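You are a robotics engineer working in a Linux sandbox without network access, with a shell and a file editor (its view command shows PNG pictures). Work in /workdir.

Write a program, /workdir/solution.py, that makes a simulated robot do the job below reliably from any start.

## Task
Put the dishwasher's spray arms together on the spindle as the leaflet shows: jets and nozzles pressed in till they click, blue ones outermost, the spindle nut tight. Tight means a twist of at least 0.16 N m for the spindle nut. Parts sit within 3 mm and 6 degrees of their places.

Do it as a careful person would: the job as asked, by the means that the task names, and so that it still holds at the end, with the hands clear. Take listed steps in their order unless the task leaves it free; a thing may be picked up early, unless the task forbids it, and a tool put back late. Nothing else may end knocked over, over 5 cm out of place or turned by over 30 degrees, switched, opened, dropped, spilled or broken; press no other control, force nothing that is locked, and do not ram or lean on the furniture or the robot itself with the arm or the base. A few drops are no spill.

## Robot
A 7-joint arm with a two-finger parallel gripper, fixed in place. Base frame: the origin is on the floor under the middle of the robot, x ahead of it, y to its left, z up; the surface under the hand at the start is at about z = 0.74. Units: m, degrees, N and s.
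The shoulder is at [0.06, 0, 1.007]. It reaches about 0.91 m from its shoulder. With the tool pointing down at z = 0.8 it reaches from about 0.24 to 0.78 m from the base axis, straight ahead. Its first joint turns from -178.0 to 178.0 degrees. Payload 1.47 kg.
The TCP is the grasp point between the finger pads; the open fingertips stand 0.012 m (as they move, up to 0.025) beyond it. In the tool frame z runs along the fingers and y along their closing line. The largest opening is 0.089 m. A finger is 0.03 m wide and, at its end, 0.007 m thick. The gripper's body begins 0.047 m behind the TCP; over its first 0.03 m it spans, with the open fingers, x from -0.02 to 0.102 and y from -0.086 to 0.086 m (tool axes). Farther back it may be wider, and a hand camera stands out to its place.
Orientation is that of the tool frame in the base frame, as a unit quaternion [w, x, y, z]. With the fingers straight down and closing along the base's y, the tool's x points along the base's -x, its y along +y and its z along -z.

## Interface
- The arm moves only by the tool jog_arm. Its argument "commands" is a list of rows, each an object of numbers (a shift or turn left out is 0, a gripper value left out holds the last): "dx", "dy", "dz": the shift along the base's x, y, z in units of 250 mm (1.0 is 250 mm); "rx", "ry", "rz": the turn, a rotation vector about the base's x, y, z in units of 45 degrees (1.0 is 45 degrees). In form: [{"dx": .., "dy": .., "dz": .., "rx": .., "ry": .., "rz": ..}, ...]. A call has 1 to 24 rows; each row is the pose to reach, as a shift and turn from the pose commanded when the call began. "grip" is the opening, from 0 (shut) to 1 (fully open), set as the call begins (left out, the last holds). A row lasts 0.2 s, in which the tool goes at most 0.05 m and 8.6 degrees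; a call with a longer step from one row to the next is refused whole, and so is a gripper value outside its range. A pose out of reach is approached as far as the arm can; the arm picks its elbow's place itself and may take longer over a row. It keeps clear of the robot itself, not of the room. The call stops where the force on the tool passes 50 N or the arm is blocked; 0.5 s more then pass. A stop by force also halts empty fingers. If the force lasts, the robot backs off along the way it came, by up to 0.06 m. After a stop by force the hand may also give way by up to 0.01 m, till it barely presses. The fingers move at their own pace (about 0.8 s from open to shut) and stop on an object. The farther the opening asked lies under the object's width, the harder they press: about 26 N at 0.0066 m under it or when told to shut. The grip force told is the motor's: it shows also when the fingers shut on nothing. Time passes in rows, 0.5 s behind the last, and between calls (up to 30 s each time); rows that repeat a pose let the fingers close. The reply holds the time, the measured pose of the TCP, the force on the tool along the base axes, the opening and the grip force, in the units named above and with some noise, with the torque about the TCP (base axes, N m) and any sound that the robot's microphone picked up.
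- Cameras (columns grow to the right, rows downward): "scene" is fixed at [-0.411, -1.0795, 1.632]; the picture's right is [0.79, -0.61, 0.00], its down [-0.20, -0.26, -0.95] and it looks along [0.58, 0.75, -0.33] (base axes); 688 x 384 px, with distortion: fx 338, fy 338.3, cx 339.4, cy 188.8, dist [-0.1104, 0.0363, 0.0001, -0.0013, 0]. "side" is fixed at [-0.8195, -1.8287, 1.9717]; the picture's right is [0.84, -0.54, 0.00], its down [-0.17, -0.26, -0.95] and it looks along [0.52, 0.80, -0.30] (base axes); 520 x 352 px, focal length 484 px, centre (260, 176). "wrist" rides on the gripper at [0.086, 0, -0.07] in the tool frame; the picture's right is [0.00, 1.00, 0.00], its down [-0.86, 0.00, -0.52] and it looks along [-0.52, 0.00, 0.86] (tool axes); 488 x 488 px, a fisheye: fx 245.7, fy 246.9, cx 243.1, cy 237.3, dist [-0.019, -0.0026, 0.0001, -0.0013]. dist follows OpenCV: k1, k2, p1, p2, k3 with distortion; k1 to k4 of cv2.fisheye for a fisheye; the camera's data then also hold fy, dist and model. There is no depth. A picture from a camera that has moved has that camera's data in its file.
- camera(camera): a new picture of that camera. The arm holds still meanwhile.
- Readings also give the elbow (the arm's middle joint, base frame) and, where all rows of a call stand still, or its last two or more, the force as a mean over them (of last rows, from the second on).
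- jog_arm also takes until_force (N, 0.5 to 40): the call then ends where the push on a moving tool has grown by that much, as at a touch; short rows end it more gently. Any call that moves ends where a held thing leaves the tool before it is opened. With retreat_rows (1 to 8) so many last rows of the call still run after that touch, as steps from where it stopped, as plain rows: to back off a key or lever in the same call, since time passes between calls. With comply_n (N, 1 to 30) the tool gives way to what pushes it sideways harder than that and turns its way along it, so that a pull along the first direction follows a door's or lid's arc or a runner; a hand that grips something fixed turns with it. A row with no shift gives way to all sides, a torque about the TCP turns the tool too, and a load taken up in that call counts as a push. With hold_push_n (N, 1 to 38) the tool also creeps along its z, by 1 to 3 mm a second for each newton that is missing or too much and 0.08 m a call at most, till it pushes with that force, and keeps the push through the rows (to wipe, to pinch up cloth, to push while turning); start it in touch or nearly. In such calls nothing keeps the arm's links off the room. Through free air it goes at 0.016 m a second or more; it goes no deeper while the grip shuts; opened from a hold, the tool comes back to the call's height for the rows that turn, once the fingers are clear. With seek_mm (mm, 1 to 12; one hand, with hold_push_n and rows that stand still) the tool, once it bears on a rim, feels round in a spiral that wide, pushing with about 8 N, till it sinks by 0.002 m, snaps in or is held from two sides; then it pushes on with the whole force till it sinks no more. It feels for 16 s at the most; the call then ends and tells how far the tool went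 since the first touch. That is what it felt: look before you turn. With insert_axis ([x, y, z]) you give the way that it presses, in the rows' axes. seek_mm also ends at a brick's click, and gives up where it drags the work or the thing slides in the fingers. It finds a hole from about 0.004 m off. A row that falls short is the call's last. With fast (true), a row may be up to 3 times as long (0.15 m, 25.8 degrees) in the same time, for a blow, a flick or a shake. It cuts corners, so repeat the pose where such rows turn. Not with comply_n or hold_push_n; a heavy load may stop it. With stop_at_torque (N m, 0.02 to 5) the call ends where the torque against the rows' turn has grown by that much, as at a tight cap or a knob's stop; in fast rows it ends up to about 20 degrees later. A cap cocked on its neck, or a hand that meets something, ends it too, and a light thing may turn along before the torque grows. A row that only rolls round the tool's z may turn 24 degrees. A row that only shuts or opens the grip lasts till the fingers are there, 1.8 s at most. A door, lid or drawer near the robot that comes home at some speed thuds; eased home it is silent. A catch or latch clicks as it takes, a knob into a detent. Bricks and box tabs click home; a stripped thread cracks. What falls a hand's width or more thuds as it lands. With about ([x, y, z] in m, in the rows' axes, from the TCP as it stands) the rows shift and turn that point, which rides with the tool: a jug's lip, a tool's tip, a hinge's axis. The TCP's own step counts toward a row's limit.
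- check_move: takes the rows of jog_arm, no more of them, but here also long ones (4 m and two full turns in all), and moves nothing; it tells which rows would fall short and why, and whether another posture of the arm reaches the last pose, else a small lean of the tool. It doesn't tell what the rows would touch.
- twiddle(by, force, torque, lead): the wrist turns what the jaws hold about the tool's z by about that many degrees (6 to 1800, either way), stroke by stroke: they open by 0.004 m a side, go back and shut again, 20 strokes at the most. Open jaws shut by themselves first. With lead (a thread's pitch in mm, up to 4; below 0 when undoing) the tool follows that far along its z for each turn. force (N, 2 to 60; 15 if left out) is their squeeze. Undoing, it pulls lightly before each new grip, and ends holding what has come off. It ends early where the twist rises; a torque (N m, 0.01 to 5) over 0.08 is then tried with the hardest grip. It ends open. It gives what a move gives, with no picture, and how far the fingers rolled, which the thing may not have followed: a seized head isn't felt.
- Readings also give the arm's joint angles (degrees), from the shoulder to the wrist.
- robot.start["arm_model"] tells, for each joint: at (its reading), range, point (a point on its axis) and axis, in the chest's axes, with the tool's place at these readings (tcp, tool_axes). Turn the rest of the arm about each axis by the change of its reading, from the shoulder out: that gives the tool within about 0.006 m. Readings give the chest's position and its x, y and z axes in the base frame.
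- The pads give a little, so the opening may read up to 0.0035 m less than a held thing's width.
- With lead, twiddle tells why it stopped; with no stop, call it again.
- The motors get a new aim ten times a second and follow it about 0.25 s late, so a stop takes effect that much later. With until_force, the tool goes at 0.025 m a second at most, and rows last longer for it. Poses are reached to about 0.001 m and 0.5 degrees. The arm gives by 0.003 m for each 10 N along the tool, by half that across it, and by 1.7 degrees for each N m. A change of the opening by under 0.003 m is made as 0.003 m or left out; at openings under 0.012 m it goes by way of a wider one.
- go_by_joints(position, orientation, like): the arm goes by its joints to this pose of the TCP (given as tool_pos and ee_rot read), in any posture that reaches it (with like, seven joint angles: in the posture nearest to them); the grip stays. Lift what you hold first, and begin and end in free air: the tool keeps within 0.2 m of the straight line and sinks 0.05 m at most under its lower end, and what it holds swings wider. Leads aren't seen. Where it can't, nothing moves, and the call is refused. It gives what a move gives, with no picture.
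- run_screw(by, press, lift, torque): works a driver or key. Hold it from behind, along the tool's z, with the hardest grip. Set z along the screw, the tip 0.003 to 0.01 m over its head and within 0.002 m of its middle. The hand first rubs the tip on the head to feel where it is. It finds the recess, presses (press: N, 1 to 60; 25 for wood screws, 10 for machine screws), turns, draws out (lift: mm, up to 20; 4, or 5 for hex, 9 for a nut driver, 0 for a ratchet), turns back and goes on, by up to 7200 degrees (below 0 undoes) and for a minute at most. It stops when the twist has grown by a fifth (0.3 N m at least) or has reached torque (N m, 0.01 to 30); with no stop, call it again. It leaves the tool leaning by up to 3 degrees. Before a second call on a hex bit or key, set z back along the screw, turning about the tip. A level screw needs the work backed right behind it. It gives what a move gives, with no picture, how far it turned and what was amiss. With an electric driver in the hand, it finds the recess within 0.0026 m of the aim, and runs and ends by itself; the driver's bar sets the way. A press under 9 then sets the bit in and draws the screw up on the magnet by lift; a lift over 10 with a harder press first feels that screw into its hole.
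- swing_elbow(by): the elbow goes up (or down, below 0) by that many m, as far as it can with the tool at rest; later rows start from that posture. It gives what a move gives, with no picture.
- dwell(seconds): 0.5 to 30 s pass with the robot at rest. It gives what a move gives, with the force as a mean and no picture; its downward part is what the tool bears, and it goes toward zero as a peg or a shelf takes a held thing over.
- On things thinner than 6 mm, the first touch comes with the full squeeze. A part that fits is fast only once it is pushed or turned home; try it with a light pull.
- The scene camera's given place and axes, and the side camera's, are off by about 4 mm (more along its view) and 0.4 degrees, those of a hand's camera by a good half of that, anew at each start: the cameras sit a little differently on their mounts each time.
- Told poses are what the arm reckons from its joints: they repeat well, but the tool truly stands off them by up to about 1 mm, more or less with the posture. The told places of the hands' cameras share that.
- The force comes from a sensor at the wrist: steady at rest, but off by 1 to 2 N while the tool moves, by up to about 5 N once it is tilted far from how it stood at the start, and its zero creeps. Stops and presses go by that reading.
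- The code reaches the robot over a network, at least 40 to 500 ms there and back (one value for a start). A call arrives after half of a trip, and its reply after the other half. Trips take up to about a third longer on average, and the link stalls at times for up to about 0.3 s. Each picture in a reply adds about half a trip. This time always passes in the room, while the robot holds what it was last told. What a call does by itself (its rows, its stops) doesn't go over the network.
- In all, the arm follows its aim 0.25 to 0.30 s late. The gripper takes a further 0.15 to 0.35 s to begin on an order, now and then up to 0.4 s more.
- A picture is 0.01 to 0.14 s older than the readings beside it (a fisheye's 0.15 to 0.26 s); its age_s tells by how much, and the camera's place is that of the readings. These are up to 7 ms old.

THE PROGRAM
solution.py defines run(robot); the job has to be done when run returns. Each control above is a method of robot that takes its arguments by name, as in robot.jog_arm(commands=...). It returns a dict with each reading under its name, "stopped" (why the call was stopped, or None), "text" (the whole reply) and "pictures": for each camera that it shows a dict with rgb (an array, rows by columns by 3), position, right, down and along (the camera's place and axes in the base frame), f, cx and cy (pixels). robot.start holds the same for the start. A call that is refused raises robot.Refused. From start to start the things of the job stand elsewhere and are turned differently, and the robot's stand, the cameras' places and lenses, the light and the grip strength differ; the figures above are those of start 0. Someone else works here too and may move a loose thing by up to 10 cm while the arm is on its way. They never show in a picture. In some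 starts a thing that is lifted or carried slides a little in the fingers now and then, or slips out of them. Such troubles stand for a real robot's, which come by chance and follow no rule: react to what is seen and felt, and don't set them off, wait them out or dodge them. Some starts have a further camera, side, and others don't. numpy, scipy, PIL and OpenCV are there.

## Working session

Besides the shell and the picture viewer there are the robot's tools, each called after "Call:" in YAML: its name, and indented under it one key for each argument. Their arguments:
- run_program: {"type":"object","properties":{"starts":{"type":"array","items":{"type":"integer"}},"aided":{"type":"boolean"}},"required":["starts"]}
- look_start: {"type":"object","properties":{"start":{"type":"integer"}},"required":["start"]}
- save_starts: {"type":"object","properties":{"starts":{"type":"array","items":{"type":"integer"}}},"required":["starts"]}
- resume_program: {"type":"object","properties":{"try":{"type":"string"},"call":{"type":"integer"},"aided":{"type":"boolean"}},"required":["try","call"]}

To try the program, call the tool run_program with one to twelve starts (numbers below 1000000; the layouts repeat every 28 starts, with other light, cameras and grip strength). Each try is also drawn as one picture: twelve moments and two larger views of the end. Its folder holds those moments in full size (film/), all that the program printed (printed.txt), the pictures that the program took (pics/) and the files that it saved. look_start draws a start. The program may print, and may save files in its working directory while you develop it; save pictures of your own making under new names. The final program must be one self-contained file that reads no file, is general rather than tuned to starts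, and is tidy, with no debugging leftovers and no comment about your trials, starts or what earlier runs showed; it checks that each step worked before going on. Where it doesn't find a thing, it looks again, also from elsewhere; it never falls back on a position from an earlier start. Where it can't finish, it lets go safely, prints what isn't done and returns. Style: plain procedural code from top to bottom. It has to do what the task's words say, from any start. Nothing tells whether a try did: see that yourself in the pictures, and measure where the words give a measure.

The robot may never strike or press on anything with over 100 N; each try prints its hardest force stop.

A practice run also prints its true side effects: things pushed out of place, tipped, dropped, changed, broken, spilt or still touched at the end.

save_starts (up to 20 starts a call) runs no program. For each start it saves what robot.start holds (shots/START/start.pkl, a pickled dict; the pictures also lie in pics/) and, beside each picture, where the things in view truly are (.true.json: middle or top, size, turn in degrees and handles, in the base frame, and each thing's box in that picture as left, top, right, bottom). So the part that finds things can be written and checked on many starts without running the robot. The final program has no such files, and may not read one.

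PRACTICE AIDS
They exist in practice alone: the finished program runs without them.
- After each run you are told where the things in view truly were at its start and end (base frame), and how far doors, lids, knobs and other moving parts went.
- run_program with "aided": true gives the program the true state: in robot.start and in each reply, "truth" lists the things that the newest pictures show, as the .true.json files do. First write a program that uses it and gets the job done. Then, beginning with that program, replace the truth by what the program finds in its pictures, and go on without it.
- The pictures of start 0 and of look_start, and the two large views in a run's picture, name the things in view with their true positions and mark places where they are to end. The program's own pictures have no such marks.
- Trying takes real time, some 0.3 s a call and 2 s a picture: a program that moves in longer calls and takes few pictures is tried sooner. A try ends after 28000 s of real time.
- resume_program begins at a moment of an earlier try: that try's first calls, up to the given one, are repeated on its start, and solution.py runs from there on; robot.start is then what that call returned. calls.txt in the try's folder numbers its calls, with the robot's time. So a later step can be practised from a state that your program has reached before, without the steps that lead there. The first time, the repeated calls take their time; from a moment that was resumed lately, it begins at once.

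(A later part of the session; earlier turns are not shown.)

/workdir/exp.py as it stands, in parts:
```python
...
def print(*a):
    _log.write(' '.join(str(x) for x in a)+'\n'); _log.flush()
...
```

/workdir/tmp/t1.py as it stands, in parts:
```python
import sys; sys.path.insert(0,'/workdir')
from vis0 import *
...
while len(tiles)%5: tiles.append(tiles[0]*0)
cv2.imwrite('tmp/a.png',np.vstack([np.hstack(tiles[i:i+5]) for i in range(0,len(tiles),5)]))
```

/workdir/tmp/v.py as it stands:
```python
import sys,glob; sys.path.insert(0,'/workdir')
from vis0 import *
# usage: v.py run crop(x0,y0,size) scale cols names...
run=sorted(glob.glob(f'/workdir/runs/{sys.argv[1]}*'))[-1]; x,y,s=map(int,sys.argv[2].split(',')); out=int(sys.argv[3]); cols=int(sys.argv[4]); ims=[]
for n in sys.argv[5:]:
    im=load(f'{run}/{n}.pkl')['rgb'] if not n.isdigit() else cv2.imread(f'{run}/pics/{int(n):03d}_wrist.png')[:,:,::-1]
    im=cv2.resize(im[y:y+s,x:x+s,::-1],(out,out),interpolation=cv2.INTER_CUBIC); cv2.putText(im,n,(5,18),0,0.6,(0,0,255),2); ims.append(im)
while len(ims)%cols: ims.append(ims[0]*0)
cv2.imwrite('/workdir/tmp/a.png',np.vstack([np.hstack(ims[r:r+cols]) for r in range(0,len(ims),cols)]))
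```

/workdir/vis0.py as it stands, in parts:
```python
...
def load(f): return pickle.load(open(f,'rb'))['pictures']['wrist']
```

Call:
run_program:
  starts: [0,7,9,13,15,18,22,25]
  aided: true

```text
start 0: the program ran to its end; ended at 31 s after 22 calls; force stops 0; side effects: none; picture: runs/014_start0/film.png
truly, at the start (base frame, m): bearing ring middle [0.459, -0.454, 0.745], turned 16.0 degrees; wide wash arm middle [0.519, -0.226, 0.752], turned -89.0 degrees; spacer sleeve middle [0.407, -0.228, 0.752], turned 156.0 degrees; narrow rinse arm middle [0.717, -0.284, 0.749], turned -93.0 degrees; blue drive jet middle [0.664, -0.11, 0.749], turned -27.0 degrees; grey wash jet middle [0.583, -0.058, 0.749], turned -177.0 degrees; grey wash jet middle [0.664, 0.171, 0.749], turned 47.0 degrees; grey wash jet middle [0.445, 0.002, 0.749], turned 37.0 degrees; grey wash jet middle [0.819, 0.11, 0.749], turned 9.0 degrees; brass rinse nozzle middle [0.623, -0.298, 0.747], turned -172.0 degrees; brass rinse nozzle middle [0.591, 0.185, 0.747], turned -63.0 degrees; brass rinse nozzle middle [0.578, -0.003, 0.747], turned 42.0 degrees; spindle nut middle [0.631, -0.366, 0.749], turned 73.0 degrees
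truly, at the end (base frame, m): bearing ring middle [0.459, -0.454, 0.745], turned 16.0 degrees; wide wash arm middle [0.519, -0.226, 0.752], turned -89.0 degrees; spacer sleeve middle [0.407, -0.228, 0.752], turned 156.0 degrees; narrow rinse arm middle [0.717, -0.284, 0.749], turned -93.0 degrees; blue drive jet middle [0.664, -0.11, 0.749], turned -27.0 degrees; grey wash jet middle [0.583, -0.058, 0.749], turned -177.0 degrees; grey wash jet middle [0.664, 0.171, 0.749], turned 47.0 degrees; grey wash jet middle [0.445, 0.002, 0.749], turned 37.0 degrees; grey wash jet middle [0.819, 0.11, 0.749], turned 9.0 degrees; brass rinse nozzle middle [0.853, -0.033, 0.747], turned -65.0 degrees; brass rinse nozzle middle [0.591, 0.185, 0.747], turned -63.0 degrees; brass rinse nozzle middle [0.578, -0.003, 0.747], turned 42.0 degrees; spindle nut middle [0.631, -0.366, 0.749], turned 73.0 degrees; lock collar middle [0.55, 0.365, 0.749], turned -90.0 degrees; red knob middle [0.55, 0.285, 0.754], turned -90.0 degrees; valve foot middle [0.6, 0.515, 0.762], turned -90.0 degrees

start 7: the program ran to its end; ended at 30 s after 22 calls; force stops 0; side effects: none; picture: runs/014_start7/film.png
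truly, at the start (base frame, m): bearing ring middle [0.705, -0.278, 0.745], turned 98.0 degrees; wide wash arm middle [0.603, -0.186, 0.752], turned -92.0 degrees; spacer sleeve middle [0.562, -0.409, 0.752], turned -74.0 degrees; narrow rinse arm middle [0.81, -0.155, 0.749], turned -90.0 degrees; blue drive jet middle [0.516, 0.212, 0.749], turned 160.0 degrees; grey wash jet middle [0.695, 0.193, 0.749], turned -45.0 degrees; grey wash jet middle [0.703, -0.021, 0.749], turned 165.0 degrees; grey wash jet middle [0.897, 0.095, 0.749], turned 6.0 degrees; grey wash jet middle [0.676, -0.065, 0.749], turned -133.0 degrees; blue drive jet middle [0.693, -0.224, 0.749], turned -36.0 degrees; brass rinse nozzle middle [0.702, 0.238, 0.747], turned 139.0 degrees; brass rinse nozzle middle [0.535, 0.088, 0.747], turned 40.0 degrees; brass rinse nozzle middle [0.517, -0.084, 0.747], turned -120.0 degrees; spindle nut middle [0.48, -0.176, 0.749], turned 86.0 degrees; red knob middle [0.6, 0.335, 0.754], turned -90.0 degrees; lock collar middle [0.6, 0.415, 0.749], turned -90.0 degrees
truly, at the end (base frame, m): bearing ring middle [0.705, -0.278, 0.745], turned 98.0 degrees; wide wash arm middle [0.603, -0.186, 0.752], turned -92.0 degrees; spacer sleeve middle [0.562, -0.409, 0.752], turned -74.0 degrees; narrow rinse arm middle [0.81, -0.155, 0.749], turned -90.0 degrees; blue drive jet middle [0.516, 0.212, 0.749], turned 160.0 degrees; grey wash jet middle [0.695, 0.193, 0.749], turned -45.0 degrees; grey wash jet middle [0.703, -0.021, 0.749], turned 165.0 degrees; grey wash jet middle [0.676, -0.065, 0.749], turned -133.0 degrees; brass rinse nozzle middle [0.702, 0.238, 0.747], turned 139.0 degrees; brass rinse nozzle middle [0.535, 0.088, 0.747], turned 40.0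 degrees; brass rinse nozzle middle [0.517, -0.084, 0.747], turned -120.0 degrees; spindle nut middle [0.48, -0.176, 0.749], turned 86.0 degrees; lock collar middle [0.6, 0.415, 0.749], turned -90.0 degrees; red knob middle [0.6, 0.335, 0.754], turned -90.0 degrees; valve foot middle [0.65, 0.565, 0.762], turned -90.0 degrees; portion ring middle [0.69, 0.415, 0.746], turned -90.0 degrees

start 9: the program ran to its end; ended at 31 s after 22 calls; force stops 0; side effects: none; picture: runs/014_start9/film.png
truly, at the start (base frame, m): bearing ring middle [0.615, -0.245, 0.745], turned -171.0 degrees; wide wash arm middle [0.52, -0.249, 0.752], turned -94.0 degrees; spacer sleeve middle [0.577, -0.482, 0.752], turned 136.0 degrees; narrow rinse arm middle [0.728, -0.167, 0.749], turned -111.0 degrees; blue drive jet middle [0.769, 0.059, 0.749], turned 64.0 degrees; grey wash jet middle [0.414, 0.109, 0.749], turned 29.0 degrees; grey wash jet middle [0.81, 0.136, 0.749], turned -40.0 degrees; grey wash jet middle [0.409, 0.038, 0.749], turned 51.0 degrees; grey wash jet middle [0.594, -0.016, 0.749], turned -99.0 degrees; blue drive jet middle [0.662, 0.317, 0.749], turned -141.0 degrees; brass rinse nozzle middle [0.692, 0.257, 0.747], turned 175.0 degrees; brass rinse nozzle middle [0.576, 0.058, 0.747], turned 16.0 degrees; spindle nut middle [0.66, -0.405, 0.749], turned 13.0 degrees; red knob middle [0.55, 0.385, 0.754], turned -90.0 degrees; lock collar middle [0.55, 0.465, 0.749], turned -90.0 degrees; portion ring middle [0.64, 0.385, 0.746], turned -90.0 degrees
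truly, at the end (base frame, m): bearing ring middle [0.615, -0.245, 0.745], turned -171.0 degrees; wide wash arm middle [0.52, -0.249, 0.752], turned -94.0 degrees; spacer sleeve middle [0.577, -0.482, 0.752], turned 136.0 degrees; narrow rinse arm middle [0.728, -0.167, 0.749], turned -111.0 degrees; blue drive jet middle [0.769, 0.059, 0.749], turned 64.0 degrees; grey wash jet middle [0.414, 0.109, 0.749], turned 29.0 degrees; grey wash jet middle [0.81, 0.136, 0.749], turned -40.0 degrees; grey wash jet middle [0.409, 0.038, 0.749], turned 51.0 degrees; grey wash jet middle [0.594, -0.016, 0.749], turned -99.0 degrees; blue drive jet middle [0.662, 0.317, 0.749], turned -141.0 degrees; brass rinse nozzle middle [0.862, 0.154, 0.747], turned -50.0 degrees; brass rinse nozzle middle [0.692, 0.257, 0.747], turned 175.0 degrees; brass rinse nozzle middle [0.661, 0.021, 0.747], turned 152.0 degrees; brass rinse nozzle middle [0.576, 0.058, 0.747], turned 16.0 degrees; spindle nut middle [0.66, -0.405, 0.749], turned 13.0 degrees; red knob middle [0.55, 0.385, 0.754], turned -90.0 degrees

start 13: the program ran to its end; ended at 28 s after 22 calls; force stops 0; side effects: none; picture: runs/014_start13/film.png
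truly, at the start (base frame, m): bearing ring middle [0.495, -0.356, 0.745], turned 117.0 degrees; wide wash arm middle [0.557, -0.124, 0.752], turned -95.0 degrees; spacer sleeve middle [0.645, -0.217, 0.752], turned 161.0 degrees; narrow rinse arm middle [0.776, -0.099, 0.749], turned -87.0 degrees; blue drive jet middle [0.626, -0.055, 0.749], turned -12.0 degrees; grey wash jet middle [0.557, 0.104, 0.749], turned 148.0 degrees; grey wash jet middle [0.43, -0.122, 0.749], turned -88.0 degrees; grey wash jet middle [0.448, -0.002, 0.749], turned -86.0 degrees; grey wash jet middle [0.468, 0.147, 0.749], turned -38.0 degrees; blue drive jet middle [0.628, 0.235, 0.749], turned -92.0 degrees; brass rinse nozzle middle [0.471, 0.258, 0.747], turned -149.0 degrees; brass rinse nozzle middle [0.694, 0.012, 0.747], turned -108.0 degrees; spindle nut middle [0.688, -0.312, 0.749], turned 69.0 degrees; red knob middle [0.55, 0.385, 0.754], turned -90.0 degrees
truly, at the end (base frame, m): bearing ring middle [0.495, -0.356, 0.745], turned 117.0 degrees; wide wash arm middle [0.557, -0.124, 0.752], turned -95.0 degrees; spacer sleeve middle [0.645, -0.217, 0.752], turned 161.0 degrees; narrow rinse arm middle [0.776, -0.099, 0.749], turned -87.0 degrees; blue drive jet middle [0.626, -0.055, 0.749], turned -12.0 degrees; grey wash jet middle [0.557, 0.104, 0.749], turned 148.0 degrees; grey wash jet middle [0.43, -0.122, 0.749], turned -88.0 degrees; grey wash jet middle [0.448, -0.002, 0.749], turned -86.0 degrees; grey wash jet middle [0.468, 0.147, 0.749], turned -38.0 degrees; blue drive jet middle [0.628, 0.235, 0.749], turned -92.0 degrees; brass rinse nozzle middle [0.471, 0.258, 0.747], turned -149.0 degrees; brass rinse nozzle middle [0.75, 0.277, 0.747], turned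 61.0 degrees; brass rinse nozzle middle [0.694, 0.012, 0.747], turned -108.0 degrees; brass rinse nozzle middle [0.807, 0.221, 0.747], turned -112.0 degrees; spindle nut middle [0.688, -0.312, 0.749], turned 69.0 degrees; red knob middle [0.55, 0.385, 0.754], turned -90.0 degrees

start 15: the program ran to its end; ended at 32 s after 22 calls; force stops 0; side effects: none; picture: runs/014_start15/film.png
truly, at the start (base frame, m): bearing ring middle [0.692, -0.274, 0.745], turned 93.0 degrees; wide wash arm middle [0.451, -0.166, 0.752], turned -97.0 degrees; spacer sleeve middle [0.538, -0.256, 0.752], turned -138.0 degrees; narrow rinse arm middle [0.763, -0.183, 0.749], turned 83.0 degrees; blue drive jet middle [0.603, 0.012, 0.749], turned -167.0 degrees; grey wash jet middle [0.701, -0.16, 0.751], turned -39.0 degrees; grey wash jet middle [0.648, -0.026, 0.749], turned -42.0 degrees; blue drive jet middle [0.589, -0.235, 0.749], turned 159.0 degrees; brass rinse nozzle middle [0.562, -0.19, 0.747], turned -58.0 degrees; brass rinse nozzle middle [0.48, 0.118, 0.747], turned 60.0 degrees; brass rinse nozzle middle [0.613, -0.088, 0.747], turned 95.0 degrees; brass rinse nozzle middle [0.494, 0.06, 0.747], turned -102.0 degrees; spindle nut middle [0.704, -0.484, 0.749], turned -87.0 degrees
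truly, at the end (base frame, m): bearing ring middle [0.692, -0.274, 0.745], turned 93.0 degrees; wide wash arm middle [0.451, -0.166, 0.752], turned -97.0 degrees; narrow rinse arm middle [0.763, -0.183, 0.749], turned 83.0 degrees; blue drive jet middle [0.603, 0.012, 0.749], turned -167.0 degrees; grey wash jet middle [0.755, 0.193, 0.749], turned -77.0 degrees; grey wash jet middle [0.648, -0.026, 0.749], turned -42.0 degrees; grey wash jet middle [0.819, 0.17, 0.749], turned 35.0 degrees; brass rinse nozzle middle [0.48, 0.118, 0.747], turned 60.0 degrees; brass rinse nozzle middle [0.613, -0.088, 0.747], turned 95.0 degrees; brass rinse nozzle middle [0.494, 0.06, 0.747], turned -102.0 degrees; spindle nut middle [0.704, -0.484, 0.749], turned -87.0 degrees; lock collar middle [0.55, 0.415, 0.749], turned -90.0 degrees; red knob middle [0.55, 0.335, 0.754], turned -90.0 degrees; portion ring middle [0.64, 0.415, 0.746], turned -90.0 degrees; valve foot middle [0.6, 0.565, 0.762], turned -90.0 degrees; portion ring middle [0.64, 0.335, 0.746], turned -90.0 degrees

start 18: the program ran to its end; ended at 35 s after 22 calls; force stops 0; side effects: none; picture: runs/014_start18/film.png
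truly, at the start (base frame, m): bearing ring middle [0.482, -0.417, 0.745], turned 179.0 degrees; wide wash arm middle [0.485, -0.21, 0.752], turned 153.0 degrees; spacer sleeve middle [0.722, -0.288, 0.752], turned -15.0 degrees; narrow rinse arm middle [0.731, -0.066, 0.749], turned -88.0 degrees; blue drive jet middle [0.639, -0.016, 0.749], turned 31.0 degrees; grey wash jet middle [0.658, 0.056, 0.749], turned 17.0 degrees; grey wash jet middle [0.444, 0.08, 0.749], turned -86.0 degrees; grey wash jet middle [0.509, 0.147, 0.749], turned 127.0 degrees; grey wash jet middle [0.484, 0.251, 0.749], turned 120.0 degrees; blue drive jet middle [0.739, 0.274, 0.749], turned 138.0 degrees; brass rinse nozzle middle [0.588, -0.017, 0.747], turned 35.0 degrees; brass rinse nozzle middle [0.378, 0.128, 0.747], turned -160.0 degrees; brass rinse nozzle middle [0.71, -0.074, 0.747], turned -1.0 degrees; brass rinse nozzle middle [0.553, 0.031, 0.747], turned -49.0 degrees; spindle nut middle [0.619, -0.436, 0.749], turned -9.0 degrees; red knob middle [0.55, 0.385, 0.754], turned -90.0 degrees
truly, at the end (base frame, m): bearing ring middle [0.482, -0.417, 0.745], turned 179.0 degrees; wide wash arm middle [0.485, -0.21, 0.752], turned 153.0 degrees; spacer sleeve middle [0.722, -0.288, 0.752], turned -15.0 degrees; narrow rinse arm middle [0.731, -0.066, 0.749], turned -88.0 degrees; blue drive jet middle [0.639, -0.016, 0.749], turned 31.0 degrees; grey wash jet middle [0.658, 0.056, 0.749], turned 17.0 degrees; grey wash jet middle [0.444, 0.08, 0.749], turned -86.0 degrees; grey wash jet middle [0.509, 0.147, 0.749], turned 127.0 degrees; grey wash jet middle [0.484, 0.251, 0.749], turned 120.0 degrees; blue drive jet middle [0.739, 0.274, 0.749], turned 138.0 degrees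; brass rinse nozzle middle [0.588, -0.017, 0.747], turned 35.0 degrees; brass rinse nozzle middle [0.378, 0.128, 0.747], turned -160.0 degrees; brass rinse nozzle middle [0.71, -0.074, 0.747], turned -1.0 degrees; brass rinse nozzle middle [0.553, 0.031, 0.747], turned -49.0 degrees; spindle nut middle [0.619, -0.436, 0.749], turned -9.0 degrees; red knob middle [0.55, 0.385, 0.754], turned -90.0 degrees

start 22: the program ran to its end; ended at 28 s after 22 calls; force stops 0; side effects: none; picture: runs/014_start22/film.png
truly, at the start (base frame, m): bearing ring middle [0.464, -0.217, 0.745], turned -53.0 degrees; wide wash arm middle [0.536, -0.09, 0.752], turned -91.0 degrees; spacer sleeve middle [0.645, -0.283, 0.752], turned 1.0 degrees; narrow rinse arm middle [0.721, -0.164, 0.749], turned -92.0 degrees; blue drive jet middle [0.465, -0.057, 0.749], turned 93.0 degrees; grey wash jet middle [0.526, 0.256, 0.749], turned -8.0 degrees; grey wash jet middle [0.79, 0.19, 0.749], turned -43.0 degrees; grey wash jet middle [0.601, -0.073, 0.749], turned -118.0 degrees; grey wash jet middle [0.679, 0.265, 0.749], turned 162.0 degrees; blue drive jet middle [0.653, 0.037, 0.749], turned 159.0 degrees; brass rinse nozzle middle [0.426, 0.161, 0.747], turned -142.0 degrees; brass rinse nozzle middle [0.481, -0.133, 0.747], turned -86.0 degrees; brass rinse nozzle middle [0.673, -0.013, 0.747], turned -136.0 degrees; brass rinse nozzle middle [0.395, -0.084, 0.747], turned -150.0 degrees; spindle nut middle [0.645, -0.354, 0.749], turned 140.0 degrees; red knob middle [0.55, 0.385, 0.754], turned -90.0 degrees
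truly, at the end (base frame, m): bearing ring middle [0.464, -0.217, 0.745], turned -53.0 degrees; wide wash arm middle [0.536, -0.09, 0.752], turned -91.0 degrees; spacer sleeve middle [0.645, -0.283, 0.752], turned 1.0 degrees; narrow rinse arm middle [0.721, -0.164, 0.749], turned -92.0 degrees; blue drive jet middle [0.465, -0.057, 0.749], turned 93.0 degrees; grey wash jet middle [0.526, 0.256, 0.749], turned -8.0 degrees; grey wash jet middle [0.79, 0.19, 0.749], turned -43.0 degrees; grey wash jet middle [0.601, -0.073, 0.749], turned -118.0 degrees; grey wash jet middle [0.679, 0.265, 0.749], turned 162.0 degrees; blue drive jet middle [0.653, 0.037, 0.749], turned 159.0 degrees; brass rinse nozzle middle [0.426, 0.161, 0.747], turned -142.0 degrees; brass rinse nozzle middle [0.481, -0.133, 0.747], turned -86.0 degrees; brass rinse nozzle middle [0.673, -0.013, 0.747], turned -136.0 degrees; brass rinse nozzle middle [0.395, -0.084, 0.747], turned -150.0 degrees; spindle nut middle [0.645, -0.354, 0.749], turned 140.0 degrees; red knob middle [0.55, 0.385, 0.754], turned -90.0 degrees

start 25: the program ran to its end; ended at 34 s after 22 calls; force stops 0; side effects: none; picture: runs/014_start25/film.png
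truly, at the start (base frame, m): bearing ring middle [0.726, -0.446, 0.745], turned -50.0 degrees; wide wash arm middle [0.489, 0.087, 0.752], turned 0.0 degrees; spacer sleeve middle [0.506, -0.32, 0.752], turned -65.0 degrees; narrow rinse arm middle [0.718, -0.159, 0.749], turned -104.0 degrees; blue drive jet middle [0.779, 0.15, 0.749], turned -67.0 degrees; grey wash jet middle [0.509, 0.172, 0.749], turned 131.0 degrees; grey wash jet middle [0.475, 0.283, 0.749], turned -6.0 degrees; grey wash jet middle [0.515, -0.009, 0.749], turned -96.0 degrees; grey wash jet middle [0.756, 0.059, 0.749], turned -173.0 degrees; blue drive jet middle [0.483, -0.157, 0.749], turned -38.0 degrees; brass rinse nozzle middle [0.556, -0.02, 0.747], turned -12.0 degrees; brass rinse nozzle middle [0.677, 0.347, 0.747], turned -71.0 degrees; brass rinse nozzle middle [0.446, 0.213, 0.747], turned -76.0 degrees; spindle nut middle [0.571, -0.271, 0.749], turned 16.0 degrees; red knob middle [0.55, 0.435, 0.754], turned -90.0 degrees
truly, at the end (base frame, m): bearing ring middle [0.726, -0.446, 0.745], turned -50.0 degrees; wide wash arm middle [0.489, 0.087, 0.752], turned 0.0 degrees; spacer sleeve middle [0.506, -0.32, 0.752], turned -65.0 degrees; narrow rinse arm middle [0.718, -0.159, 0.749], turned -104.0 degrees; blue drive jet middle [0.779, 0.15, 0.749], turned -67.0 degrees; grey wash jet middle [0.509, 0.172, 0.749], turned 131.0 degrees; grey wash jet middle [0.475, 0.283, 0.749], turned -6.0 degrees; grey wash jet middle [0.515, -0.009, 0.749], turned -96.0 degrees; grey wash jet middle [0.756, 0.059, 0.749], turned -173.0 degrees; blue drive jet middle [0.483, -0.157, 0.749], turned -38.0 degrees; brass rinse nozzle middle [0.556, -0.02, 0.747], turned -12.0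 degrees; brass rinse nozzle middle [0.677, 0.347, 0.747], turned -71.0 degrees; brass rinse nozzle middle [0.446, 0.213, 0.747], turned -76.0 degrees; spindle nut middle [0.571, -0.271, 0.749], turned 16.0 degrees; red knob middle [0.55, 0.435, 0.754], turned -90.0 degrees; lock collar middle [0.55, 0.515, 0.749], turned -90.0 degrees
```

```bash
cd /workdir; cat > tmp/t3.py <<'E'
import sys,glob; sys.path.insert(0,'/workdir')
from vis0 import *
ims=[]
for d in sorted(glob.glob('runs/01[34]_*')):
    im=load(d+'/s3.pkl')['rgb'][:330,:,::-1].copy(); cv2.putText(im,d[5:],(5,318),0,0.6,(0,0,255),2); ims.append(im)
cv2.imwrite('tmp/a.png',np.vstack([np.hstack(ims[i:i+3]) for i in range(0,12,3)]))
E
python3 tmp/t3.py
```

```text
(no output)
```

View /workdir/tmp/a.png

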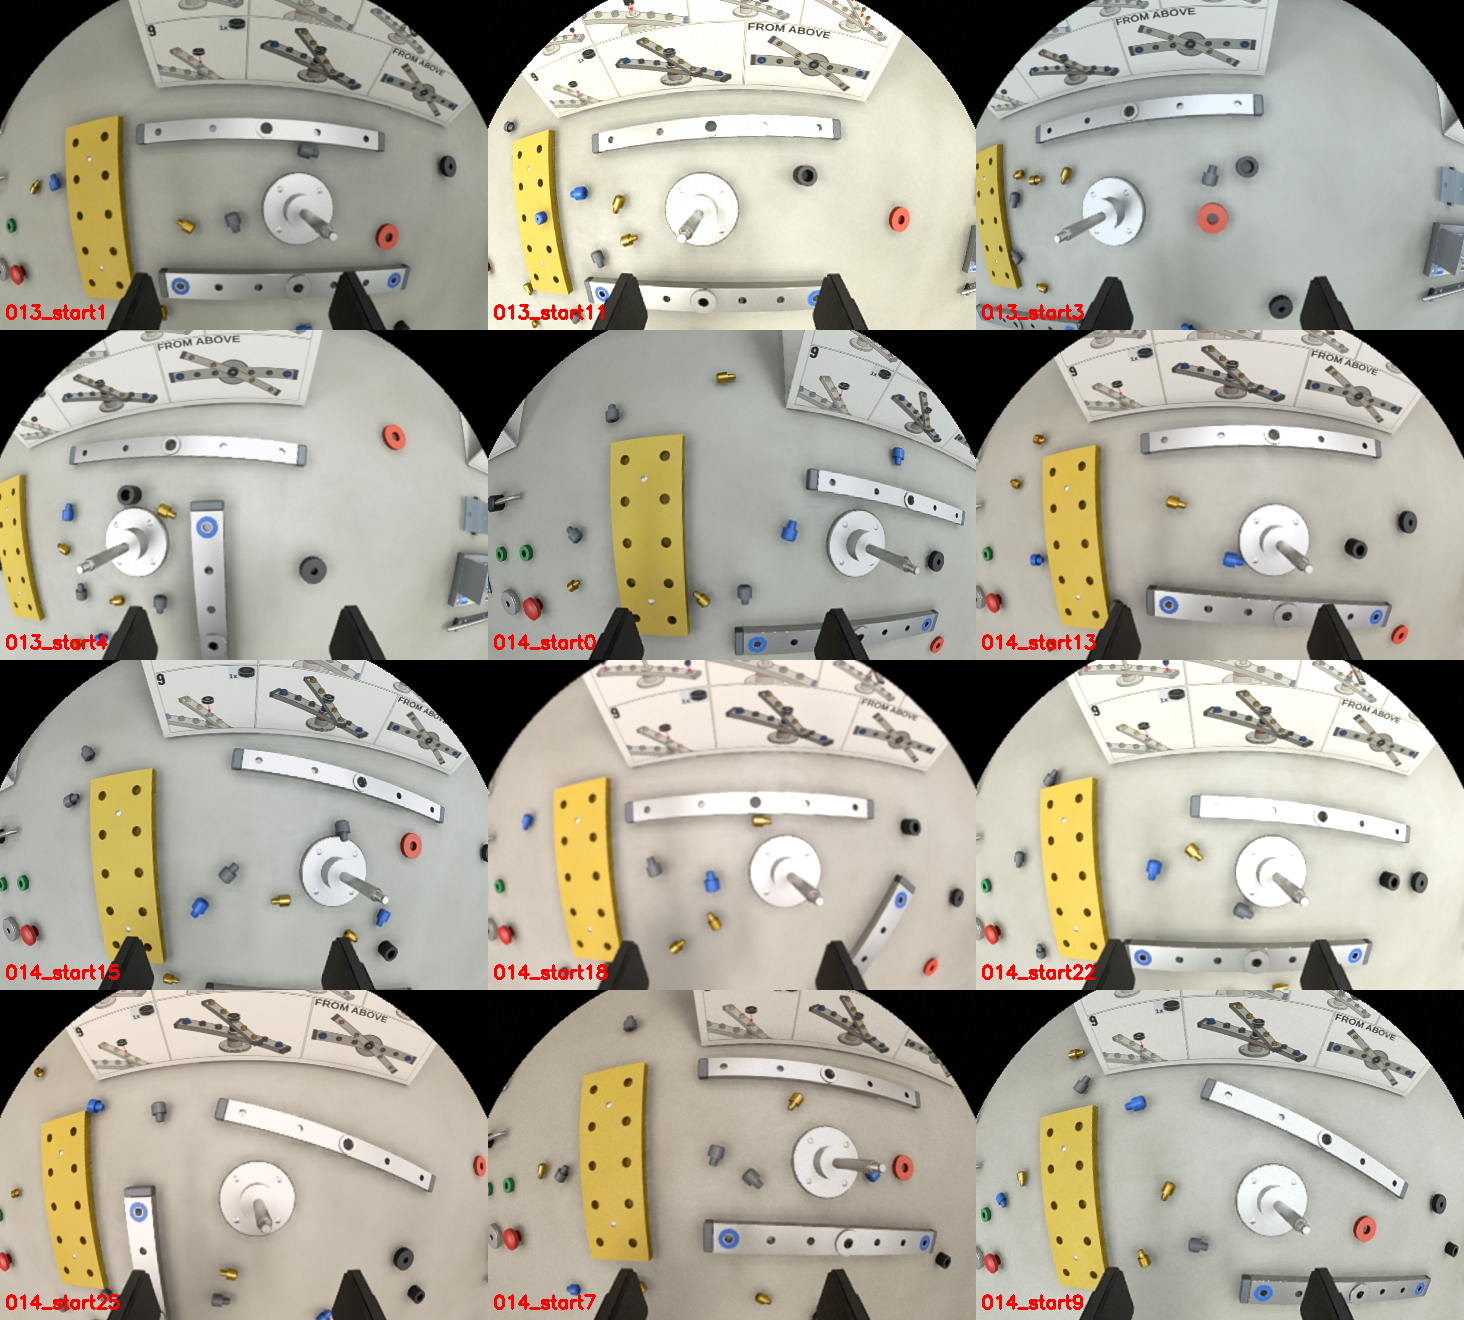

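```bash
cd /workdir; python3 tmp/v.py 007 94,0,300 400 4 g9 g10 g11 g13 g14 g15 g16 g17 g18 g19 g20 f1; ls runs/007_start0 runs/006_start0 runs/009_start0| tr '\n' ' '
```

```text
runs/006_start0: calls.txt film film.png g0.pkl g1.pkl g10.pkl g11.pkl g12.pkl g13.pkl g14.pkl g15.pkl g16.pkl g17.pkl g18.pkl g19.pkl g2.pkl g20.pkl g21.pkl g22.pkl g23.pkl g24.pkl g3.pkl g4.pkl g5.pkl g6.pkl g7.pkl g8.pkl g9.pkl pics printed.txt solution.py  runs/007_start0: calls.txt f0.0.pkl f0.2.pkl f0.45.pkl f0.7.pkl f1.pkl film film.png g0.pkl g1.pkl g10.pkl g11.pkl g13.pkl g14.pkl g15.pkl g16.pkl g17.pkl g18.pkl g19.pkl g2.pkl g20.pkl g3.pkl g4.pkl g5.pkl g6.pkl g7.pkl g8.pkl g9.pkl pics printed.txt solution.py  runs/009_start0: bear1.pkl bear2.pkl bear3.pkl calls.txt film film.png jet0.pkl jet1.pkl jet2.pkl jet3.pkl jet4.pkl log.txt pics printed.txt solution.py wide1.pkl wide2.pkl wide3.pkl 
```

View /workdir/tmp/a.png

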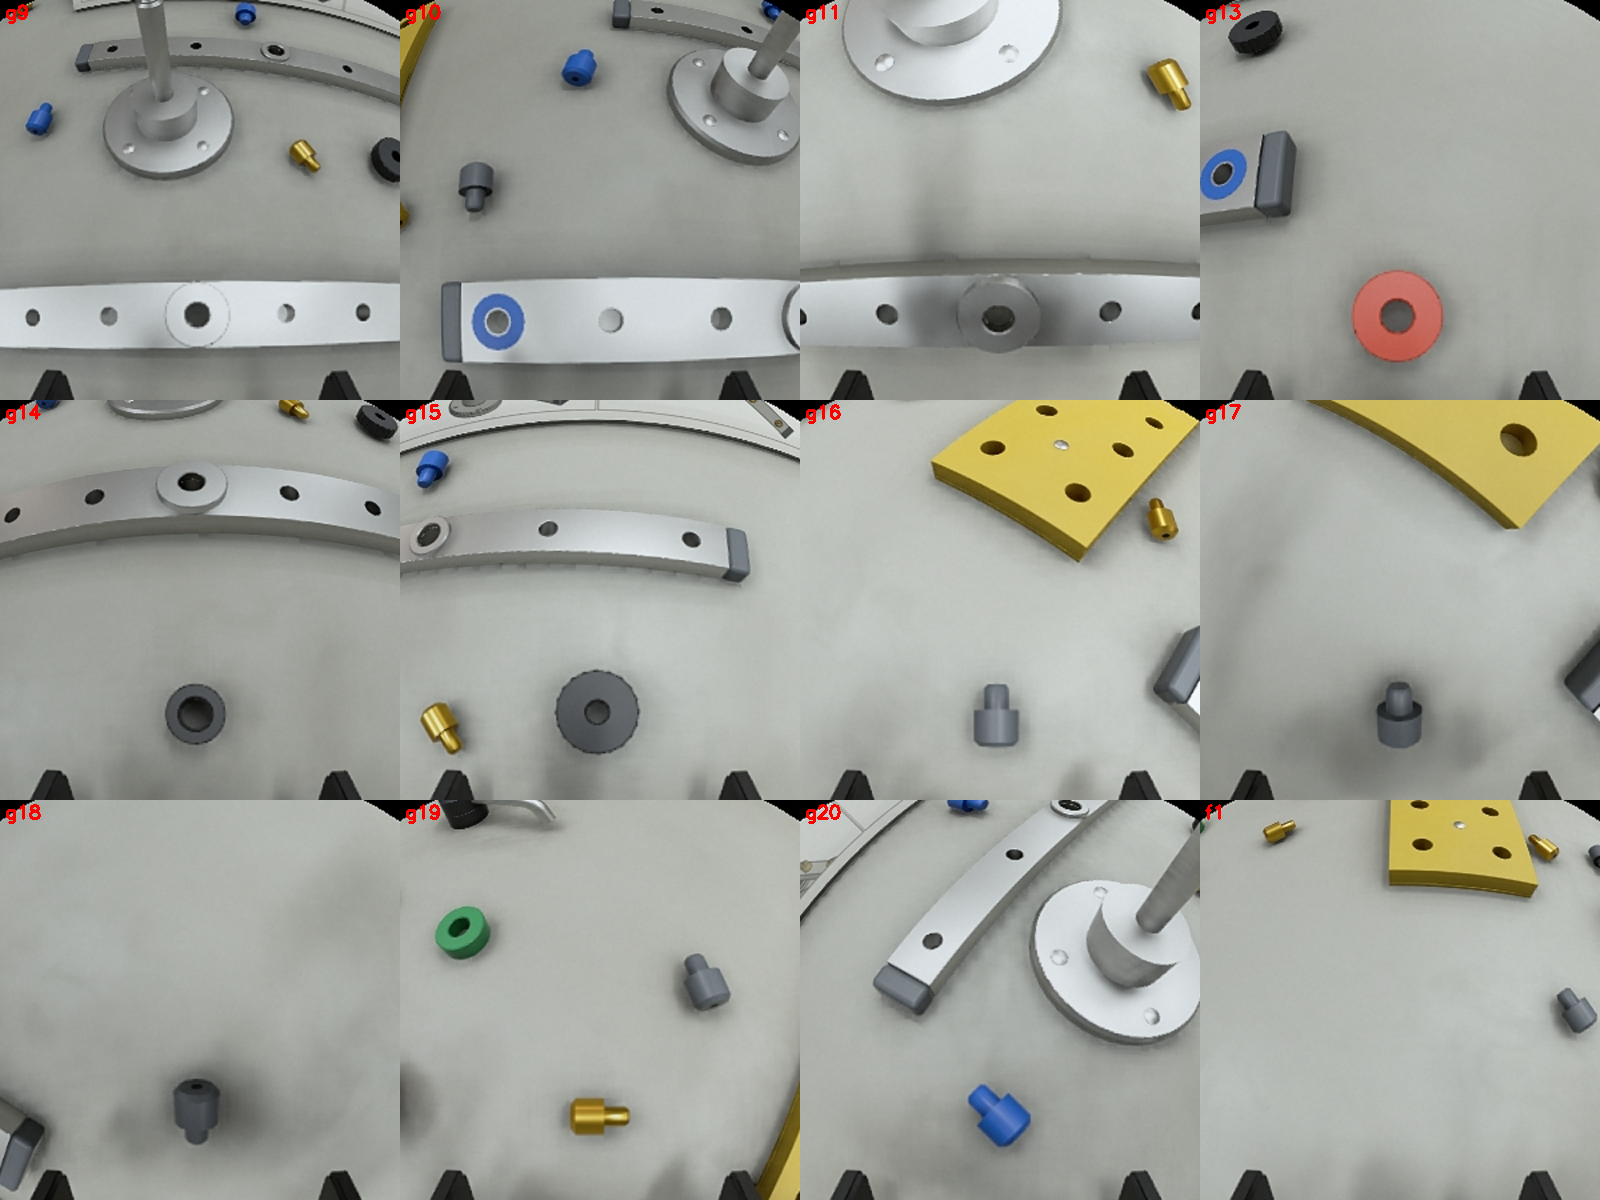

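```bash
mkdir -p /workdir/src && cd /workdir/src && cat > a_head.py <<'E'
"""Assembles the dishwasher's spray arms on their spindle, guided by the wrist camera and the wrist's force."""
import cv2
import numpy as np
from scipy import ndimage
from scipy.spatial.transform import Rotation

MM = 0.001
TABLE = 0.74
EYE3 = np.eye(3)
X, Y, Z = EYE3


class Trouble(Exception):
    """A step that did not work out."""


# ---------------------------------------------------------------- geometry

def unit(v):
    return v / np.maximum(np.linalg.norm(v, axis=-1, keepdims=True), 1e-12)


def norm(v):
    return np.linalg.norm(v, axis=-1)


def rot(axis, degrees):
    """Rotation matrices about the x (0), y (1) or z (2) axis."""
    angle = np.radians(np.asarray(degrees, float))
    i, j = (axis + 1) % 3, (axis + 2) % 3
    R = np.zeros(angle.shape + (3, 3))
    R[..., axis, axis] = 1
    R[..., i, i] = R[..., j, j] = np.cos(angle)
    R[..., j, i], R[..., i, j] = np.sin(angle), -np.sin(angle)
    return R


def turned(vector):
    return Rotation.from_rotvec(vector, degrees=True).as_matrix()


def turn_of(R):
    return Rotation.from_matrix(R).as_rotvec(degrees=True)


def heading(v):
    return float(np.degrees(np.arctan2(v[1], v[0])))


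def angle_between(a, b):
    return float(np.degrees(np.arccos(np.clip(unit(a) @ unit(b), -1, 1))))


def wrapped(degrees):
    return (degrees + 180) % 360 - 180


def tool(yaw, pitch=0.0, roll=0.0):
    """The tool pointing down with its camera toward yaw; pitch leans the fingers that way too."""
    return rot(2, yaw) @ rot(0, roll) @ rot(1, 180 - pitch) @ rot(2, 180)


def lying(yaw, tilt=0.0):
    """A jet on its side with its stem toward yaw, raised by tilt."""
    return rot(2, yaw) @ rot(1, -90 - tilt)

E
cat > d_fit.py <<'E'

# ---------------------------------------------------------------- the camera

def project(view, points):
    x, y, z = np.moveaxis((points - view['eye']) @ view['axes'].T, -1, 0)
    r = np.hypot(x, y) + 1e-12
    t = np.arctan2(r, z)
    k, tt = view['dist'], t * t
    scale = t * (1 + tt * (k[0] + tt * (k[1] + tt * (k[2] + tt * k[3])))) / r
    return np.stack([view['cx'] + view['f'] * scale * x, view['cy'] + view['fy'] * scale * y], -1)


def sample(image, pixels, method=cv2.INTER_LINEAR):
    return cv2.remap(image, pixels.astype(np.float32), None, method)


def circle(centre, radius, count=24):
    """Points of a level circle, each with its tangent."""
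    spokes = rot(2, np.arange(count) * 360 / count)
    return np.hstack([centre + radius * spokes[:, :, 0], spokes[:, :, 1]])


def stroke(a, b, count):
    """Points of a straight edge, each with its tangent."""
    a, b = np.array(a, float), np.array(b, float)
    along = (np.arange(count)[:, None] + 0.5) / count
    return np.hstack([a + along * (b - a), np.tile(unit(b - a), (count, 1))])


def outline(kind, eye):
    """The edges of a part that show from eye, in the part's own frame."""
    if kind in WIRES:
        return WIRES[kind]
    profile, rims = np.array(PROFILES[kind]) * MM, np.array(RIMS.get(kind, ())) * MM
    edges = [circle(h * Z, r, 24 if r < 0.02 else 48) for r, h in profile]
    for (r0, h0), (r1, h1) in zip(profile, profile[1:]):
        graze = (r0 + (r1 - r0) * (eye[2] - h0) / max(h1 - h0, 1e-9)) / max(norm(eye[:2]), 1e-9)
        if h1 > h0 and abs(graze) < 1:
            for side in (1, -1):
                spoke = rot(2, heading(eye) + side * np.degrees(np.arccos(graze)))[:, 0]
                edges.append(stroke(r0 * spoke + h0 * Z, r1 * spoke + h1 * Z, min(int((h1 - h0) / 0.0015) + 1, 20)))

    def meets(points, distances):
        ray = points[:, None, :3] + unit(eye - points[:, :3])[:, None] * distances[:, None]
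        girth = np.interp(ray[..., 2], profile[:, 1] + 1e-8 * np.arange(len(profile)), profile[:, 0], 0, 0)
        return (norm(ray[..., :2]) < girth - 1e-5).any(1)

    edges = np.vstack(edges)
    edges = np.vstack([edges[~meets(edges, -np.geomspace(1e-4, 0.003, 6))]]
                      + [circle(h * Z, r, 24 if r < 0.02 else 48) for r, h in rims if eye[2] > h + 0.02])
    return edges[~meets(edges, np.geomspace(1e-4, 0.15, 50))]


def find_edges(view, edges, reach):
    """For each expected edge point the nearest clear edge in the picture: its place, normal and weight."""
    pixels = project(view, edges[:, :3])
    along = unit(project(view, edges[:, :3] + 1e-4 * edges[:, 3:]) - pixels)
    normal = along[:, ::-1] * [1, -1]
    steps = np.arange(-reach - 0.75, reach + 0.76, 0.25)
    grid = pixels[:, None] + steps[:, None] * normal[:, None]
    colour = sum(sample(view['rgb'], grid + s * along[:, None], cv2.INTER_CUBIC) for s in (-0.7, 0, 0.7)) / 3
    slope, steps = norm(colour[:, 4:] - colour[:, :-4]), steps[3:-3]
    before, here, after = slope[:, :-2], slope[:, 1:-1], slope[:, 2:]
    merit = here * (here >= before) * (here > after) * np.exp(-0.7 * (steps / reach) ** 2)
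    best = np.arange(len(edges)), merit.argmax(1)
    offset = steps[best[1]] + np.clip((before - after) / (8 * (before - 2 * here + after) - 1e-9), -0.2, 0.2)[best]
    weight = np.clip((here[best] - 4) / 14, 0, 1) * (merit[best] > 0)
    seen = sample(view['clear'], pixels[None])[0] > 0.99
    return pixels + offset[:, None] * normal, normal, weight * seen, seen


def shifts(size, *directions):
    return [np.r_[size * np.asarray(d, float), 0, 0, 0] for d in directions]


def turns(size, *axes):
    return [np.r_[0, 0, 0, size * np.asarray(a, float)] for a in axes]


def fit(kind, p, R, views, freedoms, reaches=(3, 2, 1.5, 1.5)):
    """Moves a part's outline onto the pictures' edges, along freedoms that are scaled to their likely size.

    Returns the pose and the share of the outline that the pictures bear out.
    """
    basis, x = np.array(freedoms), np.zeros(len(freedoms))

    def placed(amounts):
        move = amounts @ basis
        return p + move[:3], turned(move[3:]) @ R

    def misses(amounts):
        at, turn = placed(amounts)
        return np.concatenate([np.sum((project(v, at + own @ turn.T) - spot) * normal, 1) for v, own, spot, normal in found])

    for reach in reaches:
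        at, turn = placed(x)
        found, weights, seen = [], [], 0
        for view in views:
            own = outline(kind, (view['eye'] - at) @ turn)
            spot, normal, weight, shown = find_edges(view, np.hstack([at + own[:, :3] @ turn.T, own[:, 3:] @ turn.T]), reach)
            found.append((view, own[:, :3], spot, normal))
            weights.append(weight)
            seen += shown.sum()
        weights, miss = np.concatenate(weights), misses(x)
        slopes = np.stack([(misses(x + 0.01 * e) - miss) / 0.01 for e in np.eye(len(x))], 1)
        step = np.zeros(len(x))
        for spread in (0.7, 0.4, 0.25, 0.2, 0.2):
            trust = weights / (1 + ((miss + slopes @ step) / (spread * reach)) ** 2) ** 2 / 0.5 ** 2
            step = -np.linalg.solve(slopes.T * trust @ slopes + np.eye(len(x)), slopes.T * trust @ miss + x)
        x = x + step
    return *placed(x), float(weights @ (np.abs(miss + slopes @ step) < 0.7) / max(seen, 12))

E
cd /workdir; cat > tmp/t4.py <<'E'
import pickle,glob,sys
exec(open('src/a_head.py').read()); exec(open('src/d_fit.py').read())
from scipy.optimize import least_squares
np.set_printoptions(precision=2,suppress=True,linewidth=170)
CR=np.array([[0,1,0],[-0.856,0,-0.517],[-0.517,0,0.856]]);CR[1:]/=np.hypot(.856,.517)
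def mk(f,off=np.zeros(6)):
    r=pickle.load(open(f,'rb')); c=r['pictures']['wrist']; M=np.array([c['right'],c['down'],c['along']])
    v=dict(c); v['rgb']=c['rgb'].astype(np.float32); v['eye']=c['position']+(off[:3]*1e-3)@CR.T@M; v['axes']=turned(off[3:])@M
    cl=np.zeros((488,488),np.float32); cv2.circle(cl,(243,237),262,1,-1); cl[270:]=0; v['clear']=cl; v['r']=r
    return v
WIRES={}; RIMS={}; PROFILES={}
def bundle(build,x0,views,reaches=(3,2,1.5,1.5,1.5),sig=None):
    x=np.array(x0,float); x0=x.copy()
    for reach in reaches:
        F=[]
        for i,v in enumerate(views):
            vv,e=build(x,i); F.append(find_edges(vv,e,reach))
        def res(x):
            o=[]
            for i,f in enumerate(F):
                vv,e=build(x,i); o.append(np.sum((project(vv,e[:,:3])-f[0])*f[1],1)*f[2])
            return np.concatenate(o+[(x-x0)/(sig if sig is not None else 30)*0.2])
        s=least_squares(res,x,loss='cauchy',f_scale=0.15*reach); x=s.x
    return x,np.median(np.abs(s.fun[s.fun!=0])),np.sqrt(np.diag(np.linalg.inv(s.jac.T@s.jac)))*0.25
def place(e,p,R): return np.hstack([p+e[:,:3]@R.T,e[:,3:]@R.T])
OFF=np.array([-0.87,0.1,1.3,0.2,-0.54,0.03])
if __name__=='__main__':
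    V=[mk(f'runs/007_start0/g{i}.pkl',OFF) for i in (9,10,11,14)]+[mk(f'runs/014_start0/s{i}.pkl',OFF) for i in (7,)]
    def wide(x,i):
        p=np.r_[x[:2]*MM,0]; z=x[3]*MM*Z; h=x[4]*MM*Y
        e=[stroke(z+s*h-0.16*X,z+s*h+0.16*X,30) for s in (1,-1)]+[circle(z+s*k*MM*X,x[8]*MM) for s in (1,-1) for k in x[5:8]]+[circle(z+s*x[7]*MM*X,x[9]*MM) for s in (1,-1)]
        e+=[circle(x[10]*MM*Z,x[11]*MM),circle(x[10]*MM*Z,x[12]*MM)]+[stroke(z+s*x[13]*MM*X-h,z+s*x[13]*MM*X+h,8) for s in (1,-1)]
        return V[i],place(np.vstack(e),p,rot(2,x[2]))
    print('wide x y yaw top hw h1 h2 h3 r rblue hubz hubr bore cap',*bundle(wide,[519,-226,-89,760,19,50,100,150,5.5,12,764,19,6.7,168],V),sep='\n')
    V=[mk(f'runs/007_start0/g{i}.pkl',OFF) for i in (9,15,20)]+[mk(f'runs/014_start0/s{i}.pkl',OFF) for i in (3,4,5)]
    def narrow(x,i):
        p=np.r_[x[:2]*MM,0]; z=x[3]*MM*Z; h=x[4]*MM*Y
        e=[stroke(z+s*h-0.14*X,z+s*h+0.14*X,30) for s in (1,-1)]+[circle(z+s*k*MM*X,x[7]*MM) for s in (1,-1) for k in x[5:7]]
        e+=[circle(x[8]*MM*Z,x[9]*MM),circle(x[8]*MM*Z,x[10]*MM)]+[stroke(z+s*x[11]*MM*X-h,z+s*x[11]*MM*X+h,8) for s in (1,-1)]
        return V[i],place(np.vstack(e),p,rot(2,x[2]))
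    print('narrow x y yaw top hw h1 h2 r hubz hubr bore cap',*bundle(narrow,[717,-284,-93,755,13,60,122,4.5,758,13,6.7,143],V,(5,4,3,2,1.5,1.5)),sep='\n')
    V=[mk(f'runs/007_start0/g{i}.pkl',OFF) for i in range(9)]
    def rack(x,i):
        e=[circle(np.array([a*x[4],b*x[5],0])*MM,x[6]*MM) for a in range(-2,3) for b in (-.5,.5)]
        c=np.array([[1,1,0],[1,-1,0],[-1,-1,0],[-1,1,0],[1,1,0]])*np.r_[x[7:9],0]*MM
        e+=[stroke(a,b,12) for a,b in zip(c,c[1:])]
        return V[i],place(np.vstack(e),x[:3]*MM,rot(2,x[3]))
    print('rack',*bundle(rack,[650,60,754,0,50,50,6,130,45],V),sep='\n')
E
python3 tmp/t4.py
```

```text
wide x y yaw top hw h1 h2 h3 r rblue hubz hubr bore cap
[ 518.15 -227.05  -89.06  757.91   18.08   50.07  100.06  150.23    5.15   12.43  763.83   16.78    6.75  168.19]
0.20425078249441586
[0.01 0.02 0.01 0.03 0.03 0.04 0.04 0.04 0.02 0.03 0.07 0.04 0.04 0.07]
narrow x y yaw top hw h1 h2 r hubz hubr bore cap
[ 716.3  -285.2   -93.29  753.34   12.01   60.    125.13    4.24  757.26   10.86    6.6   143.28]
0.24631540088918236
[0.03 0.03 0.01 0.04 0.03 0.04 0.05 0.02 0.06 0.07 0.04 0.05]
rack
[649.57  58.93 755.23  -0.18  50.1   50.13   6.13 125.    44.92]
0.14291527585963928
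[0.01 0.01 0.03 0.01 0.01 0.03 0.01 0.04 0.03]
```

```bash
cd /workdir; cat > tmp/t5.py <<'E'
exec(open('tmp/t4.py').read().split("if __name__")[0])
ims=[]
for n in ('f1','f0.7','f0.45','f0.2','f0.0'):
    v=mk(f'runs/007_start0/{n}.pkl',OFF); im=v['rgb'][255:395,94:394,::-1]; im=(255*(im/255)**0.55).astype(np.uint8)
    print(v['r'].get('pose',{}).get('width'))
    ims.append(cv2.resize(im,None,fx=2.7,fy=2.7,interpolation=cv2.INTER_CUBIC))
ims.append(ims[0]*0)
cv2.imwrite('tmp/a.png',np.vstack([np.hstack(ims[i:i+2]) for i in (0,2,4)]))
E
python3 tmp/t5.py
```

```text
0.0888
0.0621
0.04
0.0179
0.0
```

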